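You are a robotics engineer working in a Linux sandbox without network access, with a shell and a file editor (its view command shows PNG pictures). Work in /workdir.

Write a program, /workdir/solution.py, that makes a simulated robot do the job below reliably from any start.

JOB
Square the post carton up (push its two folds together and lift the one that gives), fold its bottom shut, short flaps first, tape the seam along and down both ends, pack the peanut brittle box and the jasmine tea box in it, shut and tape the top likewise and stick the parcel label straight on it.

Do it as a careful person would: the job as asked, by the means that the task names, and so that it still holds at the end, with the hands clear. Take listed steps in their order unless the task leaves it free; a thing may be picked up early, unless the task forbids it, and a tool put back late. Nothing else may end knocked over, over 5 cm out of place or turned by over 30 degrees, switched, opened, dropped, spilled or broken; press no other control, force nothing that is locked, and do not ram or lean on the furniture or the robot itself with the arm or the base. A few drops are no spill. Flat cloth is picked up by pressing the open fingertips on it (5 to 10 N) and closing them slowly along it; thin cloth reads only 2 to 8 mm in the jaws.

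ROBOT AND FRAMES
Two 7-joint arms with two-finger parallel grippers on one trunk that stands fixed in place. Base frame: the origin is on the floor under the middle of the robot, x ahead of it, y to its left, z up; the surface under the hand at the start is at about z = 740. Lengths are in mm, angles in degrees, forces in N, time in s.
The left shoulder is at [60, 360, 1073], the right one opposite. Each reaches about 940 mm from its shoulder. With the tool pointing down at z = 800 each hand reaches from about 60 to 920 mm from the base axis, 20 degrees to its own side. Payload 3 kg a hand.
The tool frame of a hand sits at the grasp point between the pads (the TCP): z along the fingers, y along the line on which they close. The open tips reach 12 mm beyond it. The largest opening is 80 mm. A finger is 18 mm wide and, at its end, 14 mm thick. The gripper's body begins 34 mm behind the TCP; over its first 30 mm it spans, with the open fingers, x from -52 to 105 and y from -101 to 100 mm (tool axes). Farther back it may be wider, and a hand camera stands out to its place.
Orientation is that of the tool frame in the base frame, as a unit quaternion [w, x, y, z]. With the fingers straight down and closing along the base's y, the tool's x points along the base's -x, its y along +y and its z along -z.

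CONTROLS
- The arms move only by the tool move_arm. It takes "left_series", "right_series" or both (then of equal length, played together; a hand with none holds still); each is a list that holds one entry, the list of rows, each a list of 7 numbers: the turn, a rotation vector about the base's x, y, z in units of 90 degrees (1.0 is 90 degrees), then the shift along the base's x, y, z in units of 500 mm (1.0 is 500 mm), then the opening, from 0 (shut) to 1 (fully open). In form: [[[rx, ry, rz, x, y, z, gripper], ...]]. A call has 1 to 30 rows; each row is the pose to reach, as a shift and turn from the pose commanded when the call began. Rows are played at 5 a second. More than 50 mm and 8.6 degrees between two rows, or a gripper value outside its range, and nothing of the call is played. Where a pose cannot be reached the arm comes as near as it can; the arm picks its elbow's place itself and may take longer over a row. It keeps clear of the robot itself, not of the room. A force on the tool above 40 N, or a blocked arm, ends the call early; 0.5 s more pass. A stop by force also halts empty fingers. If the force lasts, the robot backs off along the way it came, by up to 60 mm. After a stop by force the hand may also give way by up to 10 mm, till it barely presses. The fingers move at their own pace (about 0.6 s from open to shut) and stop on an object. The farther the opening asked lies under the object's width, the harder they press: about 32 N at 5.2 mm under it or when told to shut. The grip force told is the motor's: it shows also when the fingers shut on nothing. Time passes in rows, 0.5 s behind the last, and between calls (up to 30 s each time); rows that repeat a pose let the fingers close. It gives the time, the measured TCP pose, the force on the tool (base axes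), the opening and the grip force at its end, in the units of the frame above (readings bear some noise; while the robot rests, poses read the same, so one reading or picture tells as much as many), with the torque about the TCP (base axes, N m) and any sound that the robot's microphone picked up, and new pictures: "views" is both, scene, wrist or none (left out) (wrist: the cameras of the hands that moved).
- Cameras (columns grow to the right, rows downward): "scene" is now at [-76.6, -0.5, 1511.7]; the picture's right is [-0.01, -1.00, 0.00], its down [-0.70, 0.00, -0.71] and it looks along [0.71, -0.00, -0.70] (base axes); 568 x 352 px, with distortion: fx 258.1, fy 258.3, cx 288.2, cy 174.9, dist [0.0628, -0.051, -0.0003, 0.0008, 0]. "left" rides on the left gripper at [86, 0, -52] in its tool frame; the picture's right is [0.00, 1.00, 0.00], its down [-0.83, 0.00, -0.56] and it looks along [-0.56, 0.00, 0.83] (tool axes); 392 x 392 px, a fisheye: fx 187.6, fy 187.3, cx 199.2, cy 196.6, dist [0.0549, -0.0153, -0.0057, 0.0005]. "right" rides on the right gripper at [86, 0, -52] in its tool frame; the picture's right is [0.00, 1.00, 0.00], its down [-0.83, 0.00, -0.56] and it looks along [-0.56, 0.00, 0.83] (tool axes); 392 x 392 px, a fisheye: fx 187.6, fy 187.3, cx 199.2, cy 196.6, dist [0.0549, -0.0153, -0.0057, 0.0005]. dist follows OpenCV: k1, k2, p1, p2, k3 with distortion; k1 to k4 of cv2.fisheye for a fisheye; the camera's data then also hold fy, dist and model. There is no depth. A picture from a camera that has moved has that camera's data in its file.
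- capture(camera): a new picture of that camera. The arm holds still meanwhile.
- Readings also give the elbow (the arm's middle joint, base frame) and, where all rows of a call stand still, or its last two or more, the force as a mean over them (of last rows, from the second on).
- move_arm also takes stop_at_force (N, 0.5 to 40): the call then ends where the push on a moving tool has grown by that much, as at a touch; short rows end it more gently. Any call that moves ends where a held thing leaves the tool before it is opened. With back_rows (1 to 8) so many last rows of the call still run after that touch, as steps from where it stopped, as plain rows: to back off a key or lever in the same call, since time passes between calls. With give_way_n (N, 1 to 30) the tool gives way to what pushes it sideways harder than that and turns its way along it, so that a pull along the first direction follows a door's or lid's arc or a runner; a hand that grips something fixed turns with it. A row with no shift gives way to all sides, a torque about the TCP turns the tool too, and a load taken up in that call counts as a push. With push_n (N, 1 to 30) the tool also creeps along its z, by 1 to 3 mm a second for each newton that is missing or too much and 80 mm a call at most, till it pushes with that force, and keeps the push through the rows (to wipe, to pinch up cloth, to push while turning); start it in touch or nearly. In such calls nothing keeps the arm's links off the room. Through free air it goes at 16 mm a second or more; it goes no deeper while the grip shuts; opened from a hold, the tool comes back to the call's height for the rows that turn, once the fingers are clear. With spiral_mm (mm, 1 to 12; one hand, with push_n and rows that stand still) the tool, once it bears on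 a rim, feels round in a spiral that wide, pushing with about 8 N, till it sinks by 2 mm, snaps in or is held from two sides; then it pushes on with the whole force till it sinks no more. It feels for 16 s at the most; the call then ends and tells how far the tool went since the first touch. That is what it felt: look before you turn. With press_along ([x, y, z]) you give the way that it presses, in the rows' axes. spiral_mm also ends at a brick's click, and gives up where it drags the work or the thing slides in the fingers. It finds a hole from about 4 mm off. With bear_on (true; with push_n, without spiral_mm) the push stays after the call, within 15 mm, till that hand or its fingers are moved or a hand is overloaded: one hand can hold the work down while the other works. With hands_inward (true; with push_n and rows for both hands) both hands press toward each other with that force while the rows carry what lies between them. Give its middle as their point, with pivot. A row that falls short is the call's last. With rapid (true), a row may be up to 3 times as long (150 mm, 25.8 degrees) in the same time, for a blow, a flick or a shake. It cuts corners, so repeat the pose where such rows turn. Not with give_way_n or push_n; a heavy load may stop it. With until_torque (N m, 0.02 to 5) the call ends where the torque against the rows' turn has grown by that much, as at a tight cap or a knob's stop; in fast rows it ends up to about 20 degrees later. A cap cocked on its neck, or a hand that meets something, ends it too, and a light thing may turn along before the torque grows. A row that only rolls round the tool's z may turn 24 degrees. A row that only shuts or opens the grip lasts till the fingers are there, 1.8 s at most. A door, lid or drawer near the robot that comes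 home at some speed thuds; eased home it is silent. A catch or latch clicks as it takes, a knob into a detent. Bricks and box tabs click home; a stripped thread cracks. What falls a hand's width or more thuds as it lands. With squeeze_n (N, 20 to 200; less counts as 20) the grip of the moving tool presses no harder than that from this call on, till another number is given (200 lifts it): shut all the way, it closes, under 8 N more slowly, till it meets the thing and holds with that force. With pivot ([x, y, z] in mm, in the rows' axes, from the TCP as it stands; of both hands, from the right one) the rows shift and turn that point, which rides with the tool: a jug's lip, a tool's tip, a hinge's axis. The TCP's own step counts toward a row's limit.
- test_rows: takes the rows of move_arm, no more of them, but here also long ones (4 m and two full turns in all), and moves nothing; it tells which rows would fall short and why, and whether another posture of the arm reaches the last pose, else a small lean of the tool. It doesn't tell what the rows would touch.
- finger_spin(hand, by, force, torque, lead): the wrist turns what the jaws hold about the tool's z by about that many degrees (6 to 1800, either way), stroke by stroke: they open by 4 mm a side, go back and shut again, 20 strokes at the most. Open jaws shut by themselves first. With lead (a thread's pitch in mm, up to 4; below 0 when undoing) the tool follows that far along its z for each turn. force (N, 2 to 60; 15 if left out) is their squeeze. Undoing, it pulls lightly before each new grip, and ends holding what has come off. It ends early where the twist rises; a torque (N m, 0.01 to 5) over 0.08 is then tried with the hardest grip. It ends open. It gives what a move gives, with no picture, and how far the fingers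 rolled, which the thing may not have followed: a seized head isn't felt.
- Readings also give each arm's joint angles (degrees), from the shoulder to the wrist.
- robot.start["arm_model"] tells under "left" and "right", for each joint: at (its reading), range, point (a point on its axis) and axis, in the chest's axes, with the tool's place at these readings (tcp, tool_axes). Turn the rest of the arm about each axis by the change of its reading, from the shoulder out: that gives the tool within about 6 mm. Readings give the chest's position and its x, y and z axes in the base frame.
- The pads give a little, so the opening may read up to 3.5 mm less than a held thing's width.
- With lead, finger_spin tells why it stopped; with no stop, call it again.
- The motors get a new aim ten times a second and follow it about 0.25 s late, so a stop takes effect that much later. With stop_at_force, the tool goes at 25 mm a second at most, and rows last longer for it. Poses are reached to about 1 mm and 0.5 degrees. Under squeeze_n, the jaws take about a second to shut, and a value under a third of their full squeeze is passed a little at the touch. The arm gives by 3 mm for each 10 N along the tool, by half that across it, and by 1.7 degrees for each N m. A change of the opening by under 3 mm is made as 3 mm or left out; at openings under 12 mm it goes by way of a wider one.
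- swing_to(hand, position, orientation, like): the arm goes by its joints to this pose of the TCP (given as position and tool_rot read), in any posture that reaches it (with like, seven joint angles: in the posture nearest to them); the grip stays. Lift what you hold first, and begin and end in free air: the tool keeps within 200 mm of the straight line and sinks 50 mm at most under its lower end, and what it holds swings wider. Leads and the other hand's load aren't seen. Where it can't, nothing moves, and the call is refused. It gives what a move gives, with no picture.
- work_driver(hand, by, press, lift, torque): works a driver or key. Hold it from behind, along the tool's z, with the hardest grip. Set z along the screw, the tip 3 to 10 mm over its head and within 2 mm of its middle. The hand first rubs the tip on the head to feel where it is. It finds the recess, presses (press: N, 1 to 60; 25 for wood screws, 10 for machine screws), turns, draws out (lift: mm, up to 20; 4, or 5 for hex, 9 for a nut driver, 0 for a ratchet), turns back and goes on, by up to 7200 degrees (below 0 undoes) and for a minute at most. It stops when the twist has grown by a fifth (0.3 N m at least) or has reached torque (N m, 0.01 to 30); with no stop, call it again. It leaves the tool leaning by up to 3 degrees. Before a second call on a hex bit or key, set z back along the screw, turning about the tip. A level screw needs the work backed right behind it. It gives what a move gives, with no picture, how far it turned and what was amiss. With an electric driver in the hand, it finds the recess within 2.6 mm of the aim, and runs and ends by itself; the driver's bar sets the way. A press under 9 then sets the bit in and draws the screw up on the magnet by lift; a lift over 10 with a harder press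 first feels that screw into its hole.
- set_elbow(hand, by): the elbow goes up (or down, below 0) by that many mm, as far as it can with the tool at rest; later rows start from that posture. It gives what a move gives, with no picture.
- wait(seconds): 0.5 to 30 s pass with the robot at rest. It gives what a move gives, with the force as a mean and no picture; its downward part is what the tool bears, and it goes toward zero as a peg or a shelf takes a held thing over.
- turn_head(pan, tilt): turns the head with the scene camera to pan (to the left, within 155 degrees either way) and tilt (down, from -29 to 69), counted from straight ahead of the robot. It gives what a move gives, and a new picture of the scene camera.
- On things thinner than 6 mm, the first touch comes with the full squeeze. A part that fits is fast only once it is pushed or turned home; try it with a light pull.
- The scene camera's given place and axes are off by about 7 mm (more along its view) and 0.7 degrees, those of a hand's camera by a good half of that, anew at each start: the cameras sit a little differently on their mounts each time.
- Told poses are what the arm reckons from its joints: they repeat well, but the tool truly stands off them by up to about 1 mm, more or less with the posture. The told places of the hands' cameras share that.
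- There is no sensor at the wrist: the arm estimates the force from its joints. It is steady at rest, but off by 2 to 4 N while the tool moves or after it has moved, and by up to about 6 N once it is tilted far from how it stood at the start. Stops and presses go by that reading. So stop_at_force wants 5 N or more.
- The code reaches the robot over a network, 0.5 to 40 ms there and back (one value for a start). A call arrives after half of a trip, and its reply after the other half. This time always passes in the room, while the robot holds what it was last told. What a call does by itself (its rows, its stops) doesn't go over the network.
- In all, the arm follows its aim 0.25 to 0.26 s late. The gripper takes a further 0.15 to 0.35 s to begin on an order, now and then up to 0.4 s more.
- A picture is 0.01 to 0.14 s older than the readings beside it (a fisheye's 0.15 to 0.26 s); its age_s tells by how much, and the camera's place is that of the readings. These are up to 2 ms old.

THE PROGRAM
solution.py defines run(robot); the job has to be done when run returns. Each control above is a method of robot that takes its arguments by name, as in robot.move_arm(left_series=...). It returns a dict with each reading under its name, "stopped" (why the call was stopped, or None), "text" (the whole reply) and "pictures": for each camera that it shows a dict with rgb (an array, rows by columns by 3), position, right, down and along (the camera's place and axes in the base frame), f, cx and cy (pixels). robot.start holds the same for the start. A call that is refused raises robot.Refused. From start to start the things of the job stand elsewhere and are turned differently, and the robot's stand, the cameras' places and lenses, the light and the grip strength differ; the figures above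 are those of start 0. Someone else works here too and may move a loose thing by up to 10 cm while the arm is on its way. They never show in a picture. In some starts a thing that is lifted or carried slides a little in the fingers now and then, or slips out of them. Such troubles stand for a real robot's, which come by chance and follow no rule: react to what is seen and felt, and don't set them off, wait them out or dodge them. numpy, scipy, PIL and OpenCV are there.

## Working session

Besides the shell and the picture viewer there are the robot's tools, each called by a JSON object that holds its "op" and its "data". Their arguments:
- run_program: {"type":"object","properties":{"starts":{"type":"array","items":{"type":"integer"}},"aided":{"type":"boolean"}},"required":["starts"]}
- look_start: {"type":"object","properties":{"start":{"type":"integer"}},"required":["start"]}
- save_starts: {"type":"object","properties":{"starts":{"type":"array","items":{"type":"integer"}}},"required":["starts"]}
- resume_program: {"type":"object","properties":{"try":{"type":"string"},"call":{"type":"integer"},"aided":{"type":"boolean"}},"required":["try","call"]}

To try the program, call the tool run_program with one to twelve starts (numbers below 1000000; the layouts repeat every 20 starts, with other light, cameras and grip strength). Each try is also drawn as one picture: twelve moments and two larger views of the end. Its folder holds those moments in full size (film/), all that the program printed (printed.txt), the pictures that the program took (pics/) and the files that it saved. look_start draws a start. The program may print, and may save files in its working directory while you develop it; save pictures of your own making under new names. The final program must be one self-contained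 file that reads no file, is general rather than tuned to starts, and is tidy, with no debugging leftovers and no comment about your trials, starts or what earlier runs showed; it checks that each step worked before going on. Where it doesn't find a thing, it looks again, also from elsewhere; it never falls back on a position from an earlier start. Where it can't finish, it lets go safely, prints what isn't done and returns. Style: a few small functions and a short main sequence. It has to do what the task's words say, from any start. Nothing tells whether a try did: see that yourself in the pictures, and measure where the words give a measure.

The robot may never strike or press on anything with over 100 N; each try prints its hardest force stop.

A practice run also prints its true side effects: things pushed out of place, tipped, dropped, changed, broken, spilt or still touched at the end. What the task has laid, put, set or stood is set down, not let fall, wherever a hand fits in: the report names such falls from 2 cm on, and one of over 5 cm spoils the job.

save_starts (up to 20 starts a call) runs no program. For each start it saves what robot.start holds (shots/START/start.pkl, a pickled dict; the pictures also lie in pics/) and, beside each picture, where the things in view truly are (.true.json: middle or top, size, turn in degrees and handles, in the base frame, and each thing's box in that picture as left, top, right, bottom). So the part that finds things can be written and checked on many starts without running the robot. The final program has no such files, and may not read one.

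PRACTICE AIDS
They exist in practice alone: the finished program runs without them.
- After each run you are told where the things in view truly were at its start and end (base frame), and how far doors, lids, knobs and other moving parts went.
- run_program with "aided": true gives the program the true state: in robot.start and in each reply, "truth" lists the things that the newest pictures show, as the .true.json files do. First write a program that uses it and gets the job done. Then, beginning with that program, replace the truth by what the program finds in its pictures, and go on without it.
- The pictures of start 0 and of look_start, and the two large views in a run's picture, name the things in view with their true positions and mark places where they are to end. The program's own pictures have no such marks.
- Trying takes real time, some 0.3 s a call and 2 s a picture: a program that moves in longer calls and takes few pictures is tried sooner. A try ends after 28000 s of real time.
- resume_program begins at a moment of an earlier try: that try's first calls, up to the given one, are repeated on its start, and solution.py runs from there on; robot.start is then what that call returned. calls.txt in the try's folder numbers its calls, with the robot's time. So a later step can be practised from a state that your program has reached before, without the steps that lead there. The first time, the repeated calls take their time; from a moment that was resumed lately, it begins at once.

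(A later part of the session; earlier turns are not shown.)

{"op": "run_program", "data": {"starts": [20,21,26,29,30,37], "aided": true}}

```text
start 20: the program ran to its end; ended at 1079 s after 507 calls; force stops 0; side effects: none; picture: runs/073_start20/film.png
truly, at the start (base frame, mm): peanut brittle box middle [680.0, 133.0, 758.0], turned 58.0 degrees; post carton inside top [662.0, -85.0, 818.0], turned -101.0 degrees; jasmine tea box middle [794.0, 287.0, 760.0], turned 18.0 degrees; parcel label middle [789.0, 157.0, 815.0], turned -81.0 degrees; post carton back wall middle [678.0, -240.0, 751.0], turned to 178.0 degrees (shut 90.0, open 0.0); post carton back bottom flap middle [591.0, -224.0, 751.0], turned to 0.0 degrees (shut 90.0, open 0.0); post carton back top flap middle [766.0, -256.0, 751.0], turned to 0.0 degrees (shut 90.0, open 0.0); post carton front bottom flap middle [618.0, -76.0, 742.0], turned to 0.0 degrees (shut 90.0, open 0.0); post carton left wall middle [712.0, -58.0, 748.0], turned to 2.0 degrees (shut 90.0, open 0.0); post carton left bottom flap middle [629.0, -43.0, 748.0], turned to 0.0 degrees (shut 90.0, open 0.0); post carton front top flap middle [793.0, -109.0, 742.0], turned to 0.0 degrees (shut 90.0, open 0.0); post carton left top flap middle [796.0, -74.0, 748.0], turned to 0.0 degrees (shut 90.0, open 0.0); red tape gun middle [716.0, -524.0, 769.0], turned 5.0 degrees; leaflet middle [951.0, -163.0, 873.0], turned -102.0 degrees; label feeder middle [815.0, 161.0, 777.0], turned -81.0 degrees
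truly, at the end (base frame, mm): post carton middle [631.0, -318.0, 792.0], turned -170.0 degrees; parcel label middle [613.0, -214.0, 845.0], turned -80.0 degrees; post carton right top flap middle [545.0, -256.0, 839.0], turned to 89.9 degrees (shut 90.0, open 0.0)
truly, parts that move: post carton back wall turns from 90 (shut) to 0 (open) degrees: 178 at the start, 47 to 178 on the way, 90.3 at the end; post carton back bottom flap turns from 90 (shut) to 0 (open) degrees: 0 at the start, -2.1 to 90.3 on the way, 90 at the end; post carton back top flap turns from 90 (shut) to 0 (open) degrees: 0 at the start, -62.1 to 90.3 on the way, 90.2 at the end; post carton front bottom flap turns from 90 (shut) to 0 (open) degrees: 0 at the start, -1.5 to 90.3 on the way, 90 at the end; post carton left wall turns from 90 (shut) to 0 (open) degrees: 2 at the start, 2 to 133 on the way, 89.7 at the end; post carton left bottom flap turns from 90 (shut) to 0 (open) degrees: 0 at the start, 0 to 119.8 on the way, 89.7 at the end; post carton front top flap turns from 90 (shut) to 0 (open) degrees: 0 at the start, -62 to 90.3 on the way, 90.2 at the end; post carton left top flap turns from 90 (shut) to 0 (open) degrees: 0 at the start, 0 to 122.6 on the way, 89.9 at the end
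#507 DONE

start 21: the program ran to its end; ended at 596 s after 294 calls; force stops 0; side effects: none; picture: runs/073_start21/film.png
truly, at the start (base frame, mm): post carton middle [507.0, -301.0, 742.0], turned -95.0 degrees; peanut brittle box middle [493.0, -20.0, 758.0], turned -157.0 degrees; post carton inside top [463.0, -297.0, 818.0], turned -95.0 degrees; jasmine tea box middle [443.0, 147.0, 760.0], turned -24.0 degrees; parcel label middle [639.0, 0.0, 815.0], turned -73.0 degrees; post carton back top flap middle [584.0, -458.0, 751.0], turned to 0.0 degrees (shut 90.0, open 0.0); post carton back wall middle [495.0, -450.0, 751.0], turned to 178.0 degrees (shut 90.0, open 0.0); post carton front top flap middle [596.0, -308.0, 742.0], turned to 0.0 degrees (shut 90.0, open 0.0); post carton left top flap middle [595.0, -273.0, 748.0], turned to 0.0 degrees (shut 90.0, open 0.0); post carton left wall middle [510.0, -266.0, 748.0], turned to 2.0 degrees (shut 90.0, open 0.0); post carton back bottom flap middle [407.0, -443.0, 751.0], turned to 0.0 degrees (shut 90.0, open 0.0); post carton front bottom flap middle [419.0, -294.0, 742.0], turned to 0.0 degrees (shut 90.0, open 0.0); post carton left bottom flap middle [426.0, -259.0, 748.0], turned to 0.0 degrees (shut 90.0, open 0.0); leaflet middle [825.0, -314.0, 873.0], turned -109.0 degrees; label feeder middle [664.0, 8.0, 777.0], turned -73.0 degrees; red tape gun middle [641.0, -651.0, 769.0], turned -6.0 degrees
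truly, at the end (base frame, mm): post carton middle [542.0, -306.0, 866.0], turned 3.0 degrees; peanut brittle box middle [454.0, 41.0, 758.0], turned 159.0 degrees; post carton inside top [538.0, -229.0, 911.0], turned 3.0 degrees; jasmine tea box middle [443.0, 147.0, 760.0], turned -24.0 degrees; parcel label middle [639.0, 0.0, 815.0], turned -73.0 degrees; post carton front bottom flap middle [540.0, -275.0, 940.0], turned to 52.7 degrees (shut 90.0, open 0.0); post carton left bottom flap middle [462.0, -231.0, 914.0], turned to 88.6 degrees (shut 90.0, open 0.0); post carton left wall middle [424.0, -234.0, 866.0], turned to 91.9 degrees (shut 90.0, open 0.0); post carton back bottom flap middle [531.0, -183.0, 940.0], turned to 52.9 degrees (shut 90.0, open 0.0)
truly, parts that move: post carton back top flap turns from 90 (shut) to 0 (open) degrees: 0 at the start, -1.6 to 18.9 on the way, 7.7 at the end; post carton back wall turns from 90 (shut) to 0 (open) degrees: 178 at the start, 46.6 to 178 on the way, 88.1 at the end; post carton front top flap turns from 90 (shut) to 0 (open) degrees: 0 at the start, -12.7 to 2.9 on the way, -2.5 at the end; post carton left top flap turns from 90 (shut) to 0 (open) degrees: 0 at the start, -0.4 to 1.5 on the way, 1.5 at the end; post carton left wall turns from 90 (shut) to 0 (open) degrees: 2 at the start, 2 to 133.4 on the way, 91.9 at the end; post carton back bottom flap turns from 90 (shut) to 0 (open) degrees: 0 at the start, -2.1 to 90.3 on the way, 52.9 at the end; post carton front bottom flap turns from 90 (shut) to 0 (open) degrees: 0 at the start, -1.5 to 90.3 on the way, 52.7 at the end; post carton left bottom flap turns from 90 (shut) to 0 (open) degrees: 0 at the start, 0 to 121.2 on the way, 88.6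 at the end
#231 Backing off: the tape has not taken
#290 Backing off: the tape has not taken
#294 NOT DONE shut and tape the bottom Failed('the tape has not taken')

start 26: the program ran to its end; ended at 706 s after 336 calls; force stops 0; side effects: none; picture: runs/073_start26/film.png
truly, at the start (base frame, mm): post carton middle [653.0, -251.0, 742.0], turned -78.0 degrees; peanut brittle box middle [489.0, -53.0, 758.0], turned -86.0 degrees; post carton inside top [609.0, -260.0, 818.0], turned -78.0 degrees; jasmine tea box middle [535.0, 158.0, 760.0], turned -99.0 degrees; parcel label middle [639.0, 20.0, 815.0], turned -89.0 degrees; label feeder middle [665.0, 21.0, 777.0], turned -89.0 degrees; post carton back bottom flap middle [596.0, -416.0, 751.0], turned to 0.0 degrees (shut 90.0, open 0.0); post carton front bottom flap middle [566.0, -269.0, 742.0], turned to 0.0 degrees (shut 90.0, open 0.0); post carton left bottom flap middle [563.0, -234.0, 748.0], turned to 0.0 degrees (shut 90.0, open 0.0); post carton back wall middle [683.0, -398.0, 751.0], turned to 178.0 degrees (shut 90.0, open 0.0); post carton left wall middle [646.0, -217.0, 748.0], turned to 2.0 degrees (shut 90.0, open 0.0); post carton back top flap middle [770.0, -380.0, 751.0], turned to 0.0 degrees (shut 90.0, open 0.0); post carton front top flap middle [740.0, -233.0, 742.0], turned to 0.0 degrees (shut 90.0, open 0.0); post carton left top flap middle [729.0, -200.0, 748.0], turned to 0.0 degrees (shut 90.0, open 0.0)
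truly, at the end (base frame, mm): post carton middle [631.0, -315.0, 792.0], turned -164.0 degrees; peanut brittle box middle [659.0, 194.0, 758.0], turned -84.0 degrees; post carton inside top [611.0, -241.0, 748.0], turned -164.0 degrees; jasmine tea box middle [535.0, 158.0, 760.0], turned -99.0 degrees; parcel label middle [639.0, 20.0, 815.0], turned -89.0 degrees; post carton right top flap middle [503.0, -271.0, 877.0], turned to 0.0 degrees (shut 90.0, open 0.0); post carton front top flap middle [636.0, -334.0, 876.0], turned to -29.9 degrees (shut 90.0, open 0.0)
truly, parts that move: post carton back bottom flap turns from 90 (shut) to 0 (open) degrees: 0 at the start, -2.1 to 90.3 on the way, 90 at the end; post carton front bottom flap turns from 90 (shut) to 0 (open) degrees: 0 at the start, -1.5 to 90.3 on the way, 90.1 at the end; post carton left bottom flap turns from 90 (shut) to 0 (open) degrees: 0 at the start, 0 to 121.1 on the way, 89.8 at the end; post carton back wall turns from 90 (shut) to 0 (open) degrees: 178 at the start, 47.2 to 178 on the way, 90.1 at the end; post carton left wall turns from 90 (shut) to 0 (open) degrees: 2 at the start, 2 to 132.8 on the way, 89.9 at the end; post carton back top flap turns from 90 (shut) to 0 (open) degrees: 0 at the start, -61.7 to 2.3 on the way, -30.1 at the end; post carton front top flap turns from 90 (shut) to 0 (open) degrees: 0 at the start, -61.7 to 2.5 on the way, -29.9 at the end; post carton left top flap turns from 90 (shut) to 0 (open) degrees: 0 at the start, 0 to 0 on the way, 0 at the end
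#296 Backing off: the peanut brittle box catches on something
#327 Backing off: the peanut brittle box catches on something
#336 NOT DONE pack the peanut brittle box Failed('the peanut brittle box catches on something')

start 29: the program ran to its end; ended at 603 s after 298 calls; force stops 0; side effects: none; picture: runs/073_start29/film.png
truly, at the start (base frame, mm): post carton middle [569.0, -109.0, 742.0], turned -100.0 degrees; peanut brittle box middle [418.0, 150.0, 758.0], turned 177.0 degrees; post carton inside top [525.0, -101.0, 818.0], turned -100.0 degrees; jasmine tea box middle [503.0, 292.0, 760.0], turned -157.0 degrees; parcel label middle [584.0, 135.0, 815.0], turned -94.0 degrees; post carton back top flap middle [630.0, -273.0, 751.0], turned to 0.0 degrees (shut 90.0, open 0.0); post carton back wall middle [542.0, -257.0, 751.0], turned to 178.0 degrees (shut 90.0, open 0.0); post carton back bottom flap middle [455.0, -241.0, 751.0], turned to 0.0 degrees (shut 90.0, open 0.0); post carton front top flap middle [656.0, -125.0, 742.0], turned to 0.0 degrees (shut 90.0, open 0.0); leaflet middle [824.0, -150.0, 873.0], turned -92.0 degrees; post carton left top flap middle [659.0, -90.0, 748.0], turned to 0.0 degrees (shut 90.0, open 0.0); post carton left wall middle [575.0, -75.0, 748.0], turned to 2.0 degrees (shut 90.0, open 0.0); red tape gun middle [499.0, -435.0, 769.0], turned -6.0 degrees; post carton front bottom flap middle [482.0, -93.0, 742.0], turned to 0.0 degrees (shut 90.0, open 0.0); post carton left bottom flap middle [492.0, -59.0, 748.0], turned to 0.0 degrees (shut 90.0, open 0.0); label feeder middle [610.0, 133.0, 777.0], turned -94.0 degrees
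truly, at the end (base frame, mm): post carton middle [568.0, -318.0, 866.0], turned 13.0 degrees; peanut brittle box middle [418.0, 150.0, 758.0], turned 177.0 degrees; post carton inside top [550.0, -243.0, 911.0], turned 13.0 degrees; jasmine tea box middle [503.0, 292.0, 760.0], turned -157.0 degrees; parcel label middle [584.0, 135.0, 815.0], turned -94.0 degrees; red tape gun middle [440.0, -632.0, 769.0], turned -10.0 degrees; post carton front bottom flap middle [561.0, -288.0, 940.0], turned to 52.5 degrees (shut 90.0, open 0.0); post carton left bottom flap middle [478.0, -260.0, 915.0], turned to 87.1 degrees (shut 90.0, open 0.0); post carton left wall middle [441.0, -268.0, 866.0], turned to 89.9 degrees (shut 90.0, open 0.0); post carton back bottom flap middle [540.0, -198.0, 940.0], turned to 52.5 degrees (shut 90.0, open 0.0)
truly, parts that move: post carton back top flap turns from 90 (shut) to 0 (open) degrees: 0 at the start, -2 to 13.1 on the way, 1.2 at the end; post carton back wall turns from 90 (shut) to 0 (open) degrees: 178 at the start, 47.5 to 178 on the way, 90.1 at the end; post carton back bottom flap turns from 90 (shut) to 0 (open) degrees: 0 at the start, -1.9 to 90.3 on the way, 52.5 at the end; post carton front top flap turns from 90 (shut) to 0 (open) degrees: 0 at the start, -0.5 to 4 on the way, -0.4 at the end; post carton left top flap turns from 90 (shut) to 0 (open) degrees: 0 at the start, 0 to 0 on the way, 0 at the end; post carton left wall turns from 90 (shut) to 0 (open) degrees: 2 at the start, 2 to 132.5 on the way, 89.9 at the end; post carton front bottom flap turns from 90 (shut) to 0 (open) degrees: 0 at the start, -1.5 to 90.3 on the way, 52.5 at the end; post carton left bottom flap turns from 90 (shut) to 0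 (open) degrees: 0 at the start, 0 to 120.3 on the way, 87.1 at the end
#38 Backing off: stopped in row 6 (right hand): the held thing left the tool; the commanded pose is now the measured one
#235 Backing off: the tape has not taken
#294 Backing off: the tape has not taken
#298 NOT DONE shut and tape the bottom Failed('the tape has not taken')

start 30: the program ran to its end; ended at 661 s after 329 calls; force stops 0; side effects: pc brittle is still touched; picture: runs/073_start30/film.png
truly, at the start (base frame, mm): post carton middle [528.0, -133.0, 742.0], turned -62.0 degrees; peanut brittle box middle [540.0, 50.0, 758.0], turned 6.0 degrees; post carton inside top [489.0, -154.0, 818.0], turned -62.0 degrees; jasmine tea box middle [542.0, 150.0, 760.0], turned 55.0 degrees; parcel label middle [688.0, 23.0, 815.0], turned -94.0 degrees; post carton back wall middle [599.0, -265.0, 751.0], turned to 178.0 degrees (shut 90.0, open 0.0); post carton back top flap middle [677.0, -222.0, 751.0], turned to 0.0 degrees (shut 90.0, open 0.0); post carton back bottom flap middle [521.0, -307.0, 751.0], turned to 0.0 degrees (shut 90.0, open 0.0); post carton front top flap middle [606.0, -91.0, 742.0], turned to 0.0 degrees (shut 90.0, open 0.0); post carton front bottom flap middle [450.0, -175.0, 742.0], turned to 0.0 degrees (shut 90.0, open 0.0); post carton left wall middle [511.0, -102.0, 748.0], turned to 2.0 degrees (shut 90.0, open 0.0); post carton left top flap middle [586.0, -62.0, 748.0], turned to 0.0 degrees (shut 90.0, open 0.0); post carton left bottom flap middle [437.0, -142.0, 748.0], turned to 0.0 degrees (shut 90.0, open 0.0); leaflet middle [932.0, -218.0, 873.0], turned -84.0 degrees; label feeder middle [713.0, 21.0, 777.0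], turned -94.0 degrees; red tape gun middle [613.0, -559.0, 769.0], turned 0.0 degrees
truly, at the end (base frame, mm): post carton middle [620.0, -313.0, 792.0], turned -168.0 degrees; peanut brittle box middle [576.0, -19.0, 964.0], turned -46.0 degrees; post carton inside top [604.0, -238.0, 748.0], turned -168.0 degrees; jasmine tea box middle [542.0, 150.0, 760.0], turned 55.0 degrees; parcel label middle [688.0, 23.0, 815.0], turned -94.0 degrees; post carton back top flap middle [584.0, -144.0, 876.0], turned to -29.9 degrees (shut 90.0, open 0.0); post carton back wall middle [588.0, -163.0, 792.0], turned to 90.1 degrees (shut 90.0, open 0.0); label feeder middle [713.0, 21.0, 777.0], turned -94.0 degrees; post carton left top flap middle [714.0, -215.0, 877.0], turned to 0.0 degrees (shut 90.0, open 0.0); post carton right top flap middle [495.0, -261.0, 877.0], turned to 0.0 degrees (shut 90.0, open 0.0); post carton left wall middle [714.0, -215.0, 792.0], turned to 89.9 degrees (shut 90.0, open 0.0); post carton back bottom flap middle [596.0, -200.0, 742.0], turned to 90.0 degrees (shut 90.0, open 0.0); post carton right wall middle [495.0, -261.0, 792.0], turned to 89.9 degrees (shut 90.0, open 0.0); post carton left bottom flap middle [676.0, -223.0, 745.0], turned to 89.8 degrees (shut 90.0, open 0.0); post carton front top flap middle [624.0, -332.0, 876.0], turned to -30.1 degrees (shut 90.0, open 0.0); post carton right bottom flap middle [532.0, -253.0, 745.0], turned to 89.8 degrees (shut 90.0, open 0.0)
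truly, parts that move: post carton back wall turns from 90 (shut) to 0 (open) degrees: 178 at the start, 46.4 to 178 on the way, 90.1 at the end; post carton back top flap turns from 90 (shut) to 0 (open) degrees: 0 at the start, -61.5 to 2.8 on the way, -29.9 at the end; post carton back bottom flap turns from 90 (shut) to 0 (open) degrees: 0 at the start, -2.1 to 90.3 on the way, 90 at the end; post carton front top flap turns from 90 (shut) to 0 (open) degrees: 0 at the start, -62.2 to 2.6 on the way, -30.1 at the end; post carton front bottom flap turns from 90 (shut) to 0 (open) degrees: 0 at the start, -1.5 to 90.3 on the way, 90.1 at the end; post carton left wall turns from 90 (shut) to 0 (open) degrees: 2 at the start, 2 to 133.6 on the way, 89.9 at the end; post carton left top flap turns from 90 (shut) to 0 (open) degrees: 0 at the start, 0 to 0 on the way, 0 at the end; post carton left bottom flap turns from 90 (shut) to 0 (open) degrees: 0 at the start, 0 to 119.6 on the way, 89.8 at the end
#42 Backing off: stopped in row 21 (left hand): the held thing left the tool; the commanded pose is now the measured one
#194 Backing off: stopped in row 4 (right hand): the held thing left the tool; the commanded pose is now the measured one
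#326 Backing off: the peanut brittle box catches on something
#329 NOT DONE pack the peanut brittle box Failed('row 10 (row 10: joint 7 at its end (1 is at the shoulder); short by 22.0 mm and 5.0 degrees)')

start 37: the program ran to its end; ended at 1239 s after 602 calls; force stops 3, the hardest at 45 N; side effects: none; picture: runs/073_start37/film.png
truly, at the start (base frame, mm): peanut brittle box middle [529.0, -88.0, 758.0], turned -25.0 degrees; post carton inside top [523.0, -316.0, 818.0], turned -92.0 degrees; jasmine tea box middle [524.0, 17.0, 760.0], turned -83.0 degrees; parcel label middle [662.0, 17.0, 815.0], turned -69.0 degrees; post carton back bottom flap middle [473.0, -464.0, 751.0], turned to 0.0 degrees (shut 90.0, open 0.0); post carton front bottom flap middle [479.0, -314.0, 742.0], turned to 0.0 degrees (shut 90.0, open 0.0); post carton left bottom flap middle [484.0, -279.0, 748.0], turned to 0.0 degrees (shut 90.0, open 0.0); post carton back wall middle [562.0, -467.0, 751.0], turned to 178.0 degrees (shut 90.0, open 0.0); post carton left wall middle [569.0, -283.0, 748.0], turned to 2.0 degrees (shut 90.0, open 0.0); post carton back top flap middle [651.0, -471.0, 751.0], turned to 0.0 degrees (shut 90.0, open 0.0); post carton front top flap middle [657.0, -321.0, 742.0], turned to 0.0 degrees (shut 90.0, open 0.0); post carton left top flap middle [654.0, -286.0, 748.0], turned to 0.0 degrees (shut 90.0, open 0.0); label feeder middle [686.0, 26.0, 777.0], turned -69.0 degrees
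truly, at the end (base frame, mm): post carton middle [613.0, -318.0, 792.0], turned -174.0 degrees; parcel label middle [601.0, -213.0, 845.0], turned -83.0 degrees; post carton right top flap middle [531.0, -250.0, 839.0], turned to 89.9 degrees (shut 90.0, open 0.0)
truly, parts that move: post carton back bottom flap turns from 90 (shut) to 0 (open) degrees: 0 at the start, -2.1 to 90.3 on the way, 90 at the end; post carton front bottom flap turns from 90 (shut) to 0 (open) degrees: 0 at the start, -1.5 to 90.3 on the way, 90 at the end; post carton left bottom flap turns from 90 (shut) to 0 (open) degrees: 0 at the start, 0 to 118.3 on the way, 89.7 at the end; post carton back wall turns from 90 (shut) to 0 (open) degrees: 178 at the start, 47.2 to 178 on the way, 90.4 at the end; post carton left wall turns from 90 (shut) to 0 (open) degrees: 2 at the start, 2 to 132.8 on the way, 89.6 at the end; post carton back top flap turns from 90 (shut) to 0 (open) degrees: 0 at the start, -61.5 to 90.3 on the way, 90.2 at the end; post carton front top flap turns from 90 (shut) to 0 (open) degrees: 0 at the start, -61.5 to 90.3 on the way, 90.2 at the end; post carton left top flap turns from 90 (shut) to 0 (open) degrees: 0 at the start, 0 to 122.2 on the way, 89.9 at the end
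#205 Backing off: stopped in row 16 (left hand): the force on the tool passed its limit at 40 N (the readings are from after the stop); the commanded pose is now the measured one
#342 Backing off: stopped in row 5 (left hand): the force on the tool changed by as much as was asked; the commanded pose now lies on the row's line, as far along as the tool got
#570 Backing off: stopped in row 4 (left hand): the force on the tool passed its limit at 40 N (the readings are from after the stop); the commanded pose is now the measured one
#598 Backing off: stopped in row 6 (left hand): the force on the tool passed its limit at 45 N (the readings are from after the stop); the commanded pose is now the measured one
#602 NOT DONE stick the label on Failed('stopped in row 6 (left hand): the force on the tool passed its limit at 45 N (the readings are from after the stop); the commanded pose is now the measured one')
```

```bash
cd /workdir; ls; wc -l src/*.py; cat src/a_base.py src/b_types.py
```

```text
__pycache__
dev
pics
runs
shots
solution.py
src
start0
  210 src/a_base.py
   35 src/b_types.py
  265 src/c2_moving.py
  218 src/c_vision.py
  574 src/d_steps.py
   44 src/e_main.py
   56 src/x_dev.py
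   61 src/x_truth.py
   36 src/z_dev.py
   20 src/z_whole.py
 1519 total
"""Squares up a post carton, shuts and tapes its bottom, packs it, shuts and tapes its top, and labels it.

Lengths are in mm and angles in degrees. A pose is (position, rotation matrix, opening in mm) of a hand.
"""
from collections import namedtuple
from functools import partial
from itertools import product

import cv2
import numpy as np
from scipy.ndimage import map_coordinates
from scipy.optimize import least_squares
from scipy.spatial.transform import Rotation

HANDS = ("left", "right")
X, Y, Z = np.eye(3)
TABLE = 740.0
BOARD = 3.5                         # thickness of the card
LENGTH, WIDTH, DEPTH = 220.0, 150.0, 101.0
FLAP = 75.0
END, SIDE = 111.5, 76.75            # from the carton's middle to the hinges of its short and long flaps
SHORT_DROP = 4.0                    # the short flaps hinge that much nearer to the middle of the walls
FLAPS = ("left", "right", "near", "far")
BOTTOM_UP = TABLE + FLAP + DEPTH + 1    # heights of the upper hinges
UPRIGHT = TABLE + BOARD / 2 + DEPTH
TIP = 12.0                          # the fingertips reach that far beyond the TCP


class Failed(Exception):
    """A step did not work."""


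# ---------------------------------------------------------------- geometry

def vec(*values):
    return np.array(values, float)


def unit(v):
    return np.asarray(v, float) / np.linalg.norm(v)


def sin(angle):
    return np.sin(np.radians(angle))


def cos(angle):
    return np.cos(np.radians(angle))


def turn(axis, angle):
    return Rotation.from_rotvec(unit(axis) * np.radians(angle)).as_matrix()


def heading(yaw):
    """The level directions along and to the left of a yaw."""
    return vec(cos(yaw), sin(yaw), 0), vec(-sin(yaw), cos(yaw), 0)


def bearing(v):
    return np.degrees(np.arctan2(v[1], v[0]))


def tool(z, y):
    """The tool's rotation with the fingers along z, closing along y."""
    z = unit(z)
    y = unit(y - z * np.dot(y, z))
    return np.column_stack([np.cross(y, z), y, z])


def put(spot, rotation, point, opening=None):
    """The pose that puts a spot of the hand (tool frame) at a point."""
    return point - rotation @ vec(*spot), rotation, opening


def shifted(pose, shift):
    return (pose[0] + shift, *pose[1:])


def opened(pose, opening):
    return pose[0], pose[1], opening


# ---------------------------------------------------------------- the arms

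DOWN = tool(-Z, Y)
CLEAR = 1090.0                      # at this height a hand is clear of everything on the table
LENS = 86, 0, -52
SHOULDER = {"left": vec(60, 360, 1073), "right": vec(60, -360, 1073)}
PARKED = {"left": (vec(380, 330, 1120), DOWN, None), "right": (vec(380, -560, 1120), DOWN, None)}
POSTURE = {                         # joint angles that keep each task away from the joints' ends
    "left parked": [0, -43, 0, 150, 0, 73, 0], "right parked": [-30, -32, 0, 142, 0, 69, -30],
    "pinch": [80, 45, -10, 105, -115, 70, 68], "fold": [19, 42, 16, 96, 108, 61, -144],
    "hold seam": [89, 44, -39, 85, -21, 37, 78], "hold side": [43, 44, 0, 81, 59, 35, -91],
    "above": [-15, 0, 15, 118, 22, 66, 78], "pinch side": [75, 25, -10, 121, -106, 74, -30],
    "left clamp": [16, 25, 16, 119, 113, 66, -150], "right clamp": [-8, 22, -21, 124, 70, 111, -151],
    "left spread": [52, 33, -11, 89, 42, 43, -73], "right spread": [35, 4, -38, 127, 40, 57, -117],
    "stick label": [48, 36, 3, 100, -61, 32, 11], "pinch label": [45, 25, -5, 115, -100, 45, 45],
    "pack": [65, 15, -35, 112, 45, 50, 100], "rim": [50, 33, -5, 75, -10, 60, 55],
}


class Arms:
    """Plays waypoints on the robot and keeps track of what was commanded."""

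    def __init__(self, robot):
        self.robot, self.state = robot, robot.start
        self.pose = {hand: (*self.measured(hand), min(80.0, self.width(hand))) for hand in HANDS}
        self.taken = {}             # for a hand that holds something, the pose at which it took it

    def measured(self, hand):
        w, x, y, z = self.state[hand + "_tool_rot"]
        return vec(*self.state[hand + "_position"]), Rotation.from_quat([x, y, z, w]).as_matrix()

    def width(self, hand):
        return self.state[hand + "_grip_width"]

    def rows(self, waypoints, step, swivel):
        """Even rows through the waypoints; the hands pass theirs together."""
        now = {hand: self.pose[hand] for hand in waypoints}
        rows = {hand: [] for hand in waypoints}
        for k in range(max(map(len, waypoints.values()))):
            legs = {}
            for hand, poses in waypoints.items():
                p, r, opening = poses[min(k, len(poses) - 1)]
                legs[hand] = p - now[hand][0], Rotation.from_matrix(r @ now[hand][1].T).as_rotvec(), opening
            count = max(max(np.linalg.norm(d) / step, np.degrees(np.linalg.norm(v)) / swivel) for d, v, _ in legs.values())
            for hand, (d, v, opening) in legs.items():
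                p, r, before = now[hand]
                for t in np.linspace(0, 1, max(1, int(np.ceil(count))) + 1)[1:]:
                    now[hand] = p + d * t, Rotation.from_rotvec(v * t).as_matrix() @ r, before if opening is None else opening
                    rows[hand].append(now[hand])
        return rows

    def move(self, step=40.0, swivel=7.5, hold=0, left=None, right=None, **options):
        """Moves through a pose or a list of poses for each hand. Returns why it ended early, or None."""
        waypoints = {hand: poses if isinstance(poses, list) else [poses]
                     for hand, poses in zip(HANDS, (left, right)) if poses is not None}
        rows = {hand: r + r[-1:] * hold for hand, r in self.rows(waypoints, step, swivel).items()}
        for first in range(0, len(next(iter(rows.values()))), 30):
            series = {}
            for hand in rows:
                p0, r0, _ = self.pose[hand]
                part = rows[hand][first:first + 30]
                series[hand + "_series"] = [[[*map(float, Rotation.from_matrix(r @ r0.T).as_rotvec() / (np.pi / 2)),
                                              *map(float, (p - p0) / 500), float(opening / 80)] for p, r, opening in part]]
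                self.pose[hand] = part[-1]
            self.state = self.robot.move_arm(views="none", **series, **options)
            reason = self.state["stopped"] or next((v for k, v in self.state.items() if "out of reach" in k), None)
            if reason or "push_n" in options:
                for hand in HANDS if reason else rows:
                    self.pose[hand] = (*self.measured(hand), self.pose[hand][2])
            if reason:
                return reason
        return None

    def go(self, **arguments):
        """A move that has to reach its end."""
        reason = self.move(**arguments)
        if reason:
            raise Failed(reason)

    def rise(self, hand, height, **arguments):
        """Straight up to that height, unless the hand is higher."""
        if self.pose[hand][0][2] < height - 1:
            self.go(**{hand: shifted(self.pose[hand], Z * (height - self.pose[hand][0][2]))}, **arguments)

    def touch(self, hand, pose, force=6):
        """Creeps toward the pose until the hand touches. Returns how far short of the pose that was."""
        reason = self.move(step=3, stop_at_force=force, **{hand: pose})
        if not reason or "force" not in reason:
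            raise Failed(reason or "the %s hand touched nothing" % hand)
        return np.linalg.norm(self.pose[hand][0] - pose[0])

    def bear_down(self, hand, force):
        self.go(hold=8, push_n=force, press_along=[0, 0, -1], bear_on=True, **{hand: self.pose[hand]})

    def grip(self, hand, opening, squeeze=200):
        self.taken.pop(hand, None)
        self.go(hold=3, squeeze_n=squeeze, **{hand: opened(self.pose[hand], opening)})

    def take(self, hand, name, thinnest, thickest, squeeze=200):
        grasp = self.pose[hand]
        self.grip(hand, 0, squeeze)
        if not thinnest < self.width(hand) < thickest:
            self.grip(hand, grasp[2])
            raise Failed("the %s is not between the fingers" % name)
        self.taken[hand] = grasp

    def swing(self, hand, pose, like):
        """Goes to the pose by the joints, in the posture nearest to the angles given; if need be by way of its parking place."""
        if pose[2] is not None and pose[2] != self.pose[hand][2]:
            self.grip(hand, pose[2])
        try:
            self.swing_straight(hand, pose, like)
        except self.robot.Refused:
            self.swing_straight(hand, PARKED[hand], POSTURE[hand + " parked"])
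            self.swing_straight(hand, pose, like)

    def swing_straight(self, hand, pose, like):
        x, y, z, w = map(float, Rotation.from_matrix(pose[1]).as_quat())
        self.state = self.robot.swing_to(hand=hand, position=[*map(float, pose[0])], orientation=[w, x, y, z], like=like)
        self.pose[hand] = (*self.measured(hand), self.pose[hand][2])
        if self.state["stopped"]:
            raise Failed(self.state["stopped"])

    def picture(self, camera):
        return self.robot.capture(camera=camera)["pictures"][camera]


class Carton(namedtuple("Carton", "middle yaw hinge skew flaps", defaults=(90.0, (0.0, 0.0, 0.0, 0.0)))):
    """The standing carton: its middle on the floor plan, the yaw of its seam, the height of its long flaps' hinges,
    the angle between its walls, and how far the left, right, near and far flap are folded in."""

    @property
    def along(self):
        return heading(self.yaw)[0]

    @property
    def across(self):
        return heading(self.yaw)[1]

    def at(self, x, y, z):
        return self.middle + self.along * x + self.across * y + Z * (self.hinge + z)

    def folded(self, **angles):
        return self._replace(flaps=tuple(angles.get(name, angle) for name, angle in zip(FLAPS, self.flaps)))


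class Thing(namedtuple("Thing", "middle yaw size")):
    """An upright block on the table."""

    def outline(self):
        steps = np.linspace(-0.5, 0.5, 9)
        ring = [(a, b, 0) for t in steps for s in (-0.5, 0.5) for a, b in ((t, s), (s, t))]
        return self.middle + (np.array(ring) * self.size) @ turn(Z, self.yaw).T + Z * TABLE

    def gap(self, points):
        """How near the points come to it; below zero they are in it. Heights are sure, so a gap above counts fourfold."""
        local = (points - self.middle) @ turn(Z, self.yaw)
        outside = np.abs(local[:, :2]) - vec(*self.size[:2]) / 2
        aside = np.linalg.norm(np.maximum(outside, 0), axis=1) + np.minimum(outside.max(axis=1), 0)
        return np.maximum(aside, 4 * (local[:, 2] - TABLE - self.size[2])).min()
```

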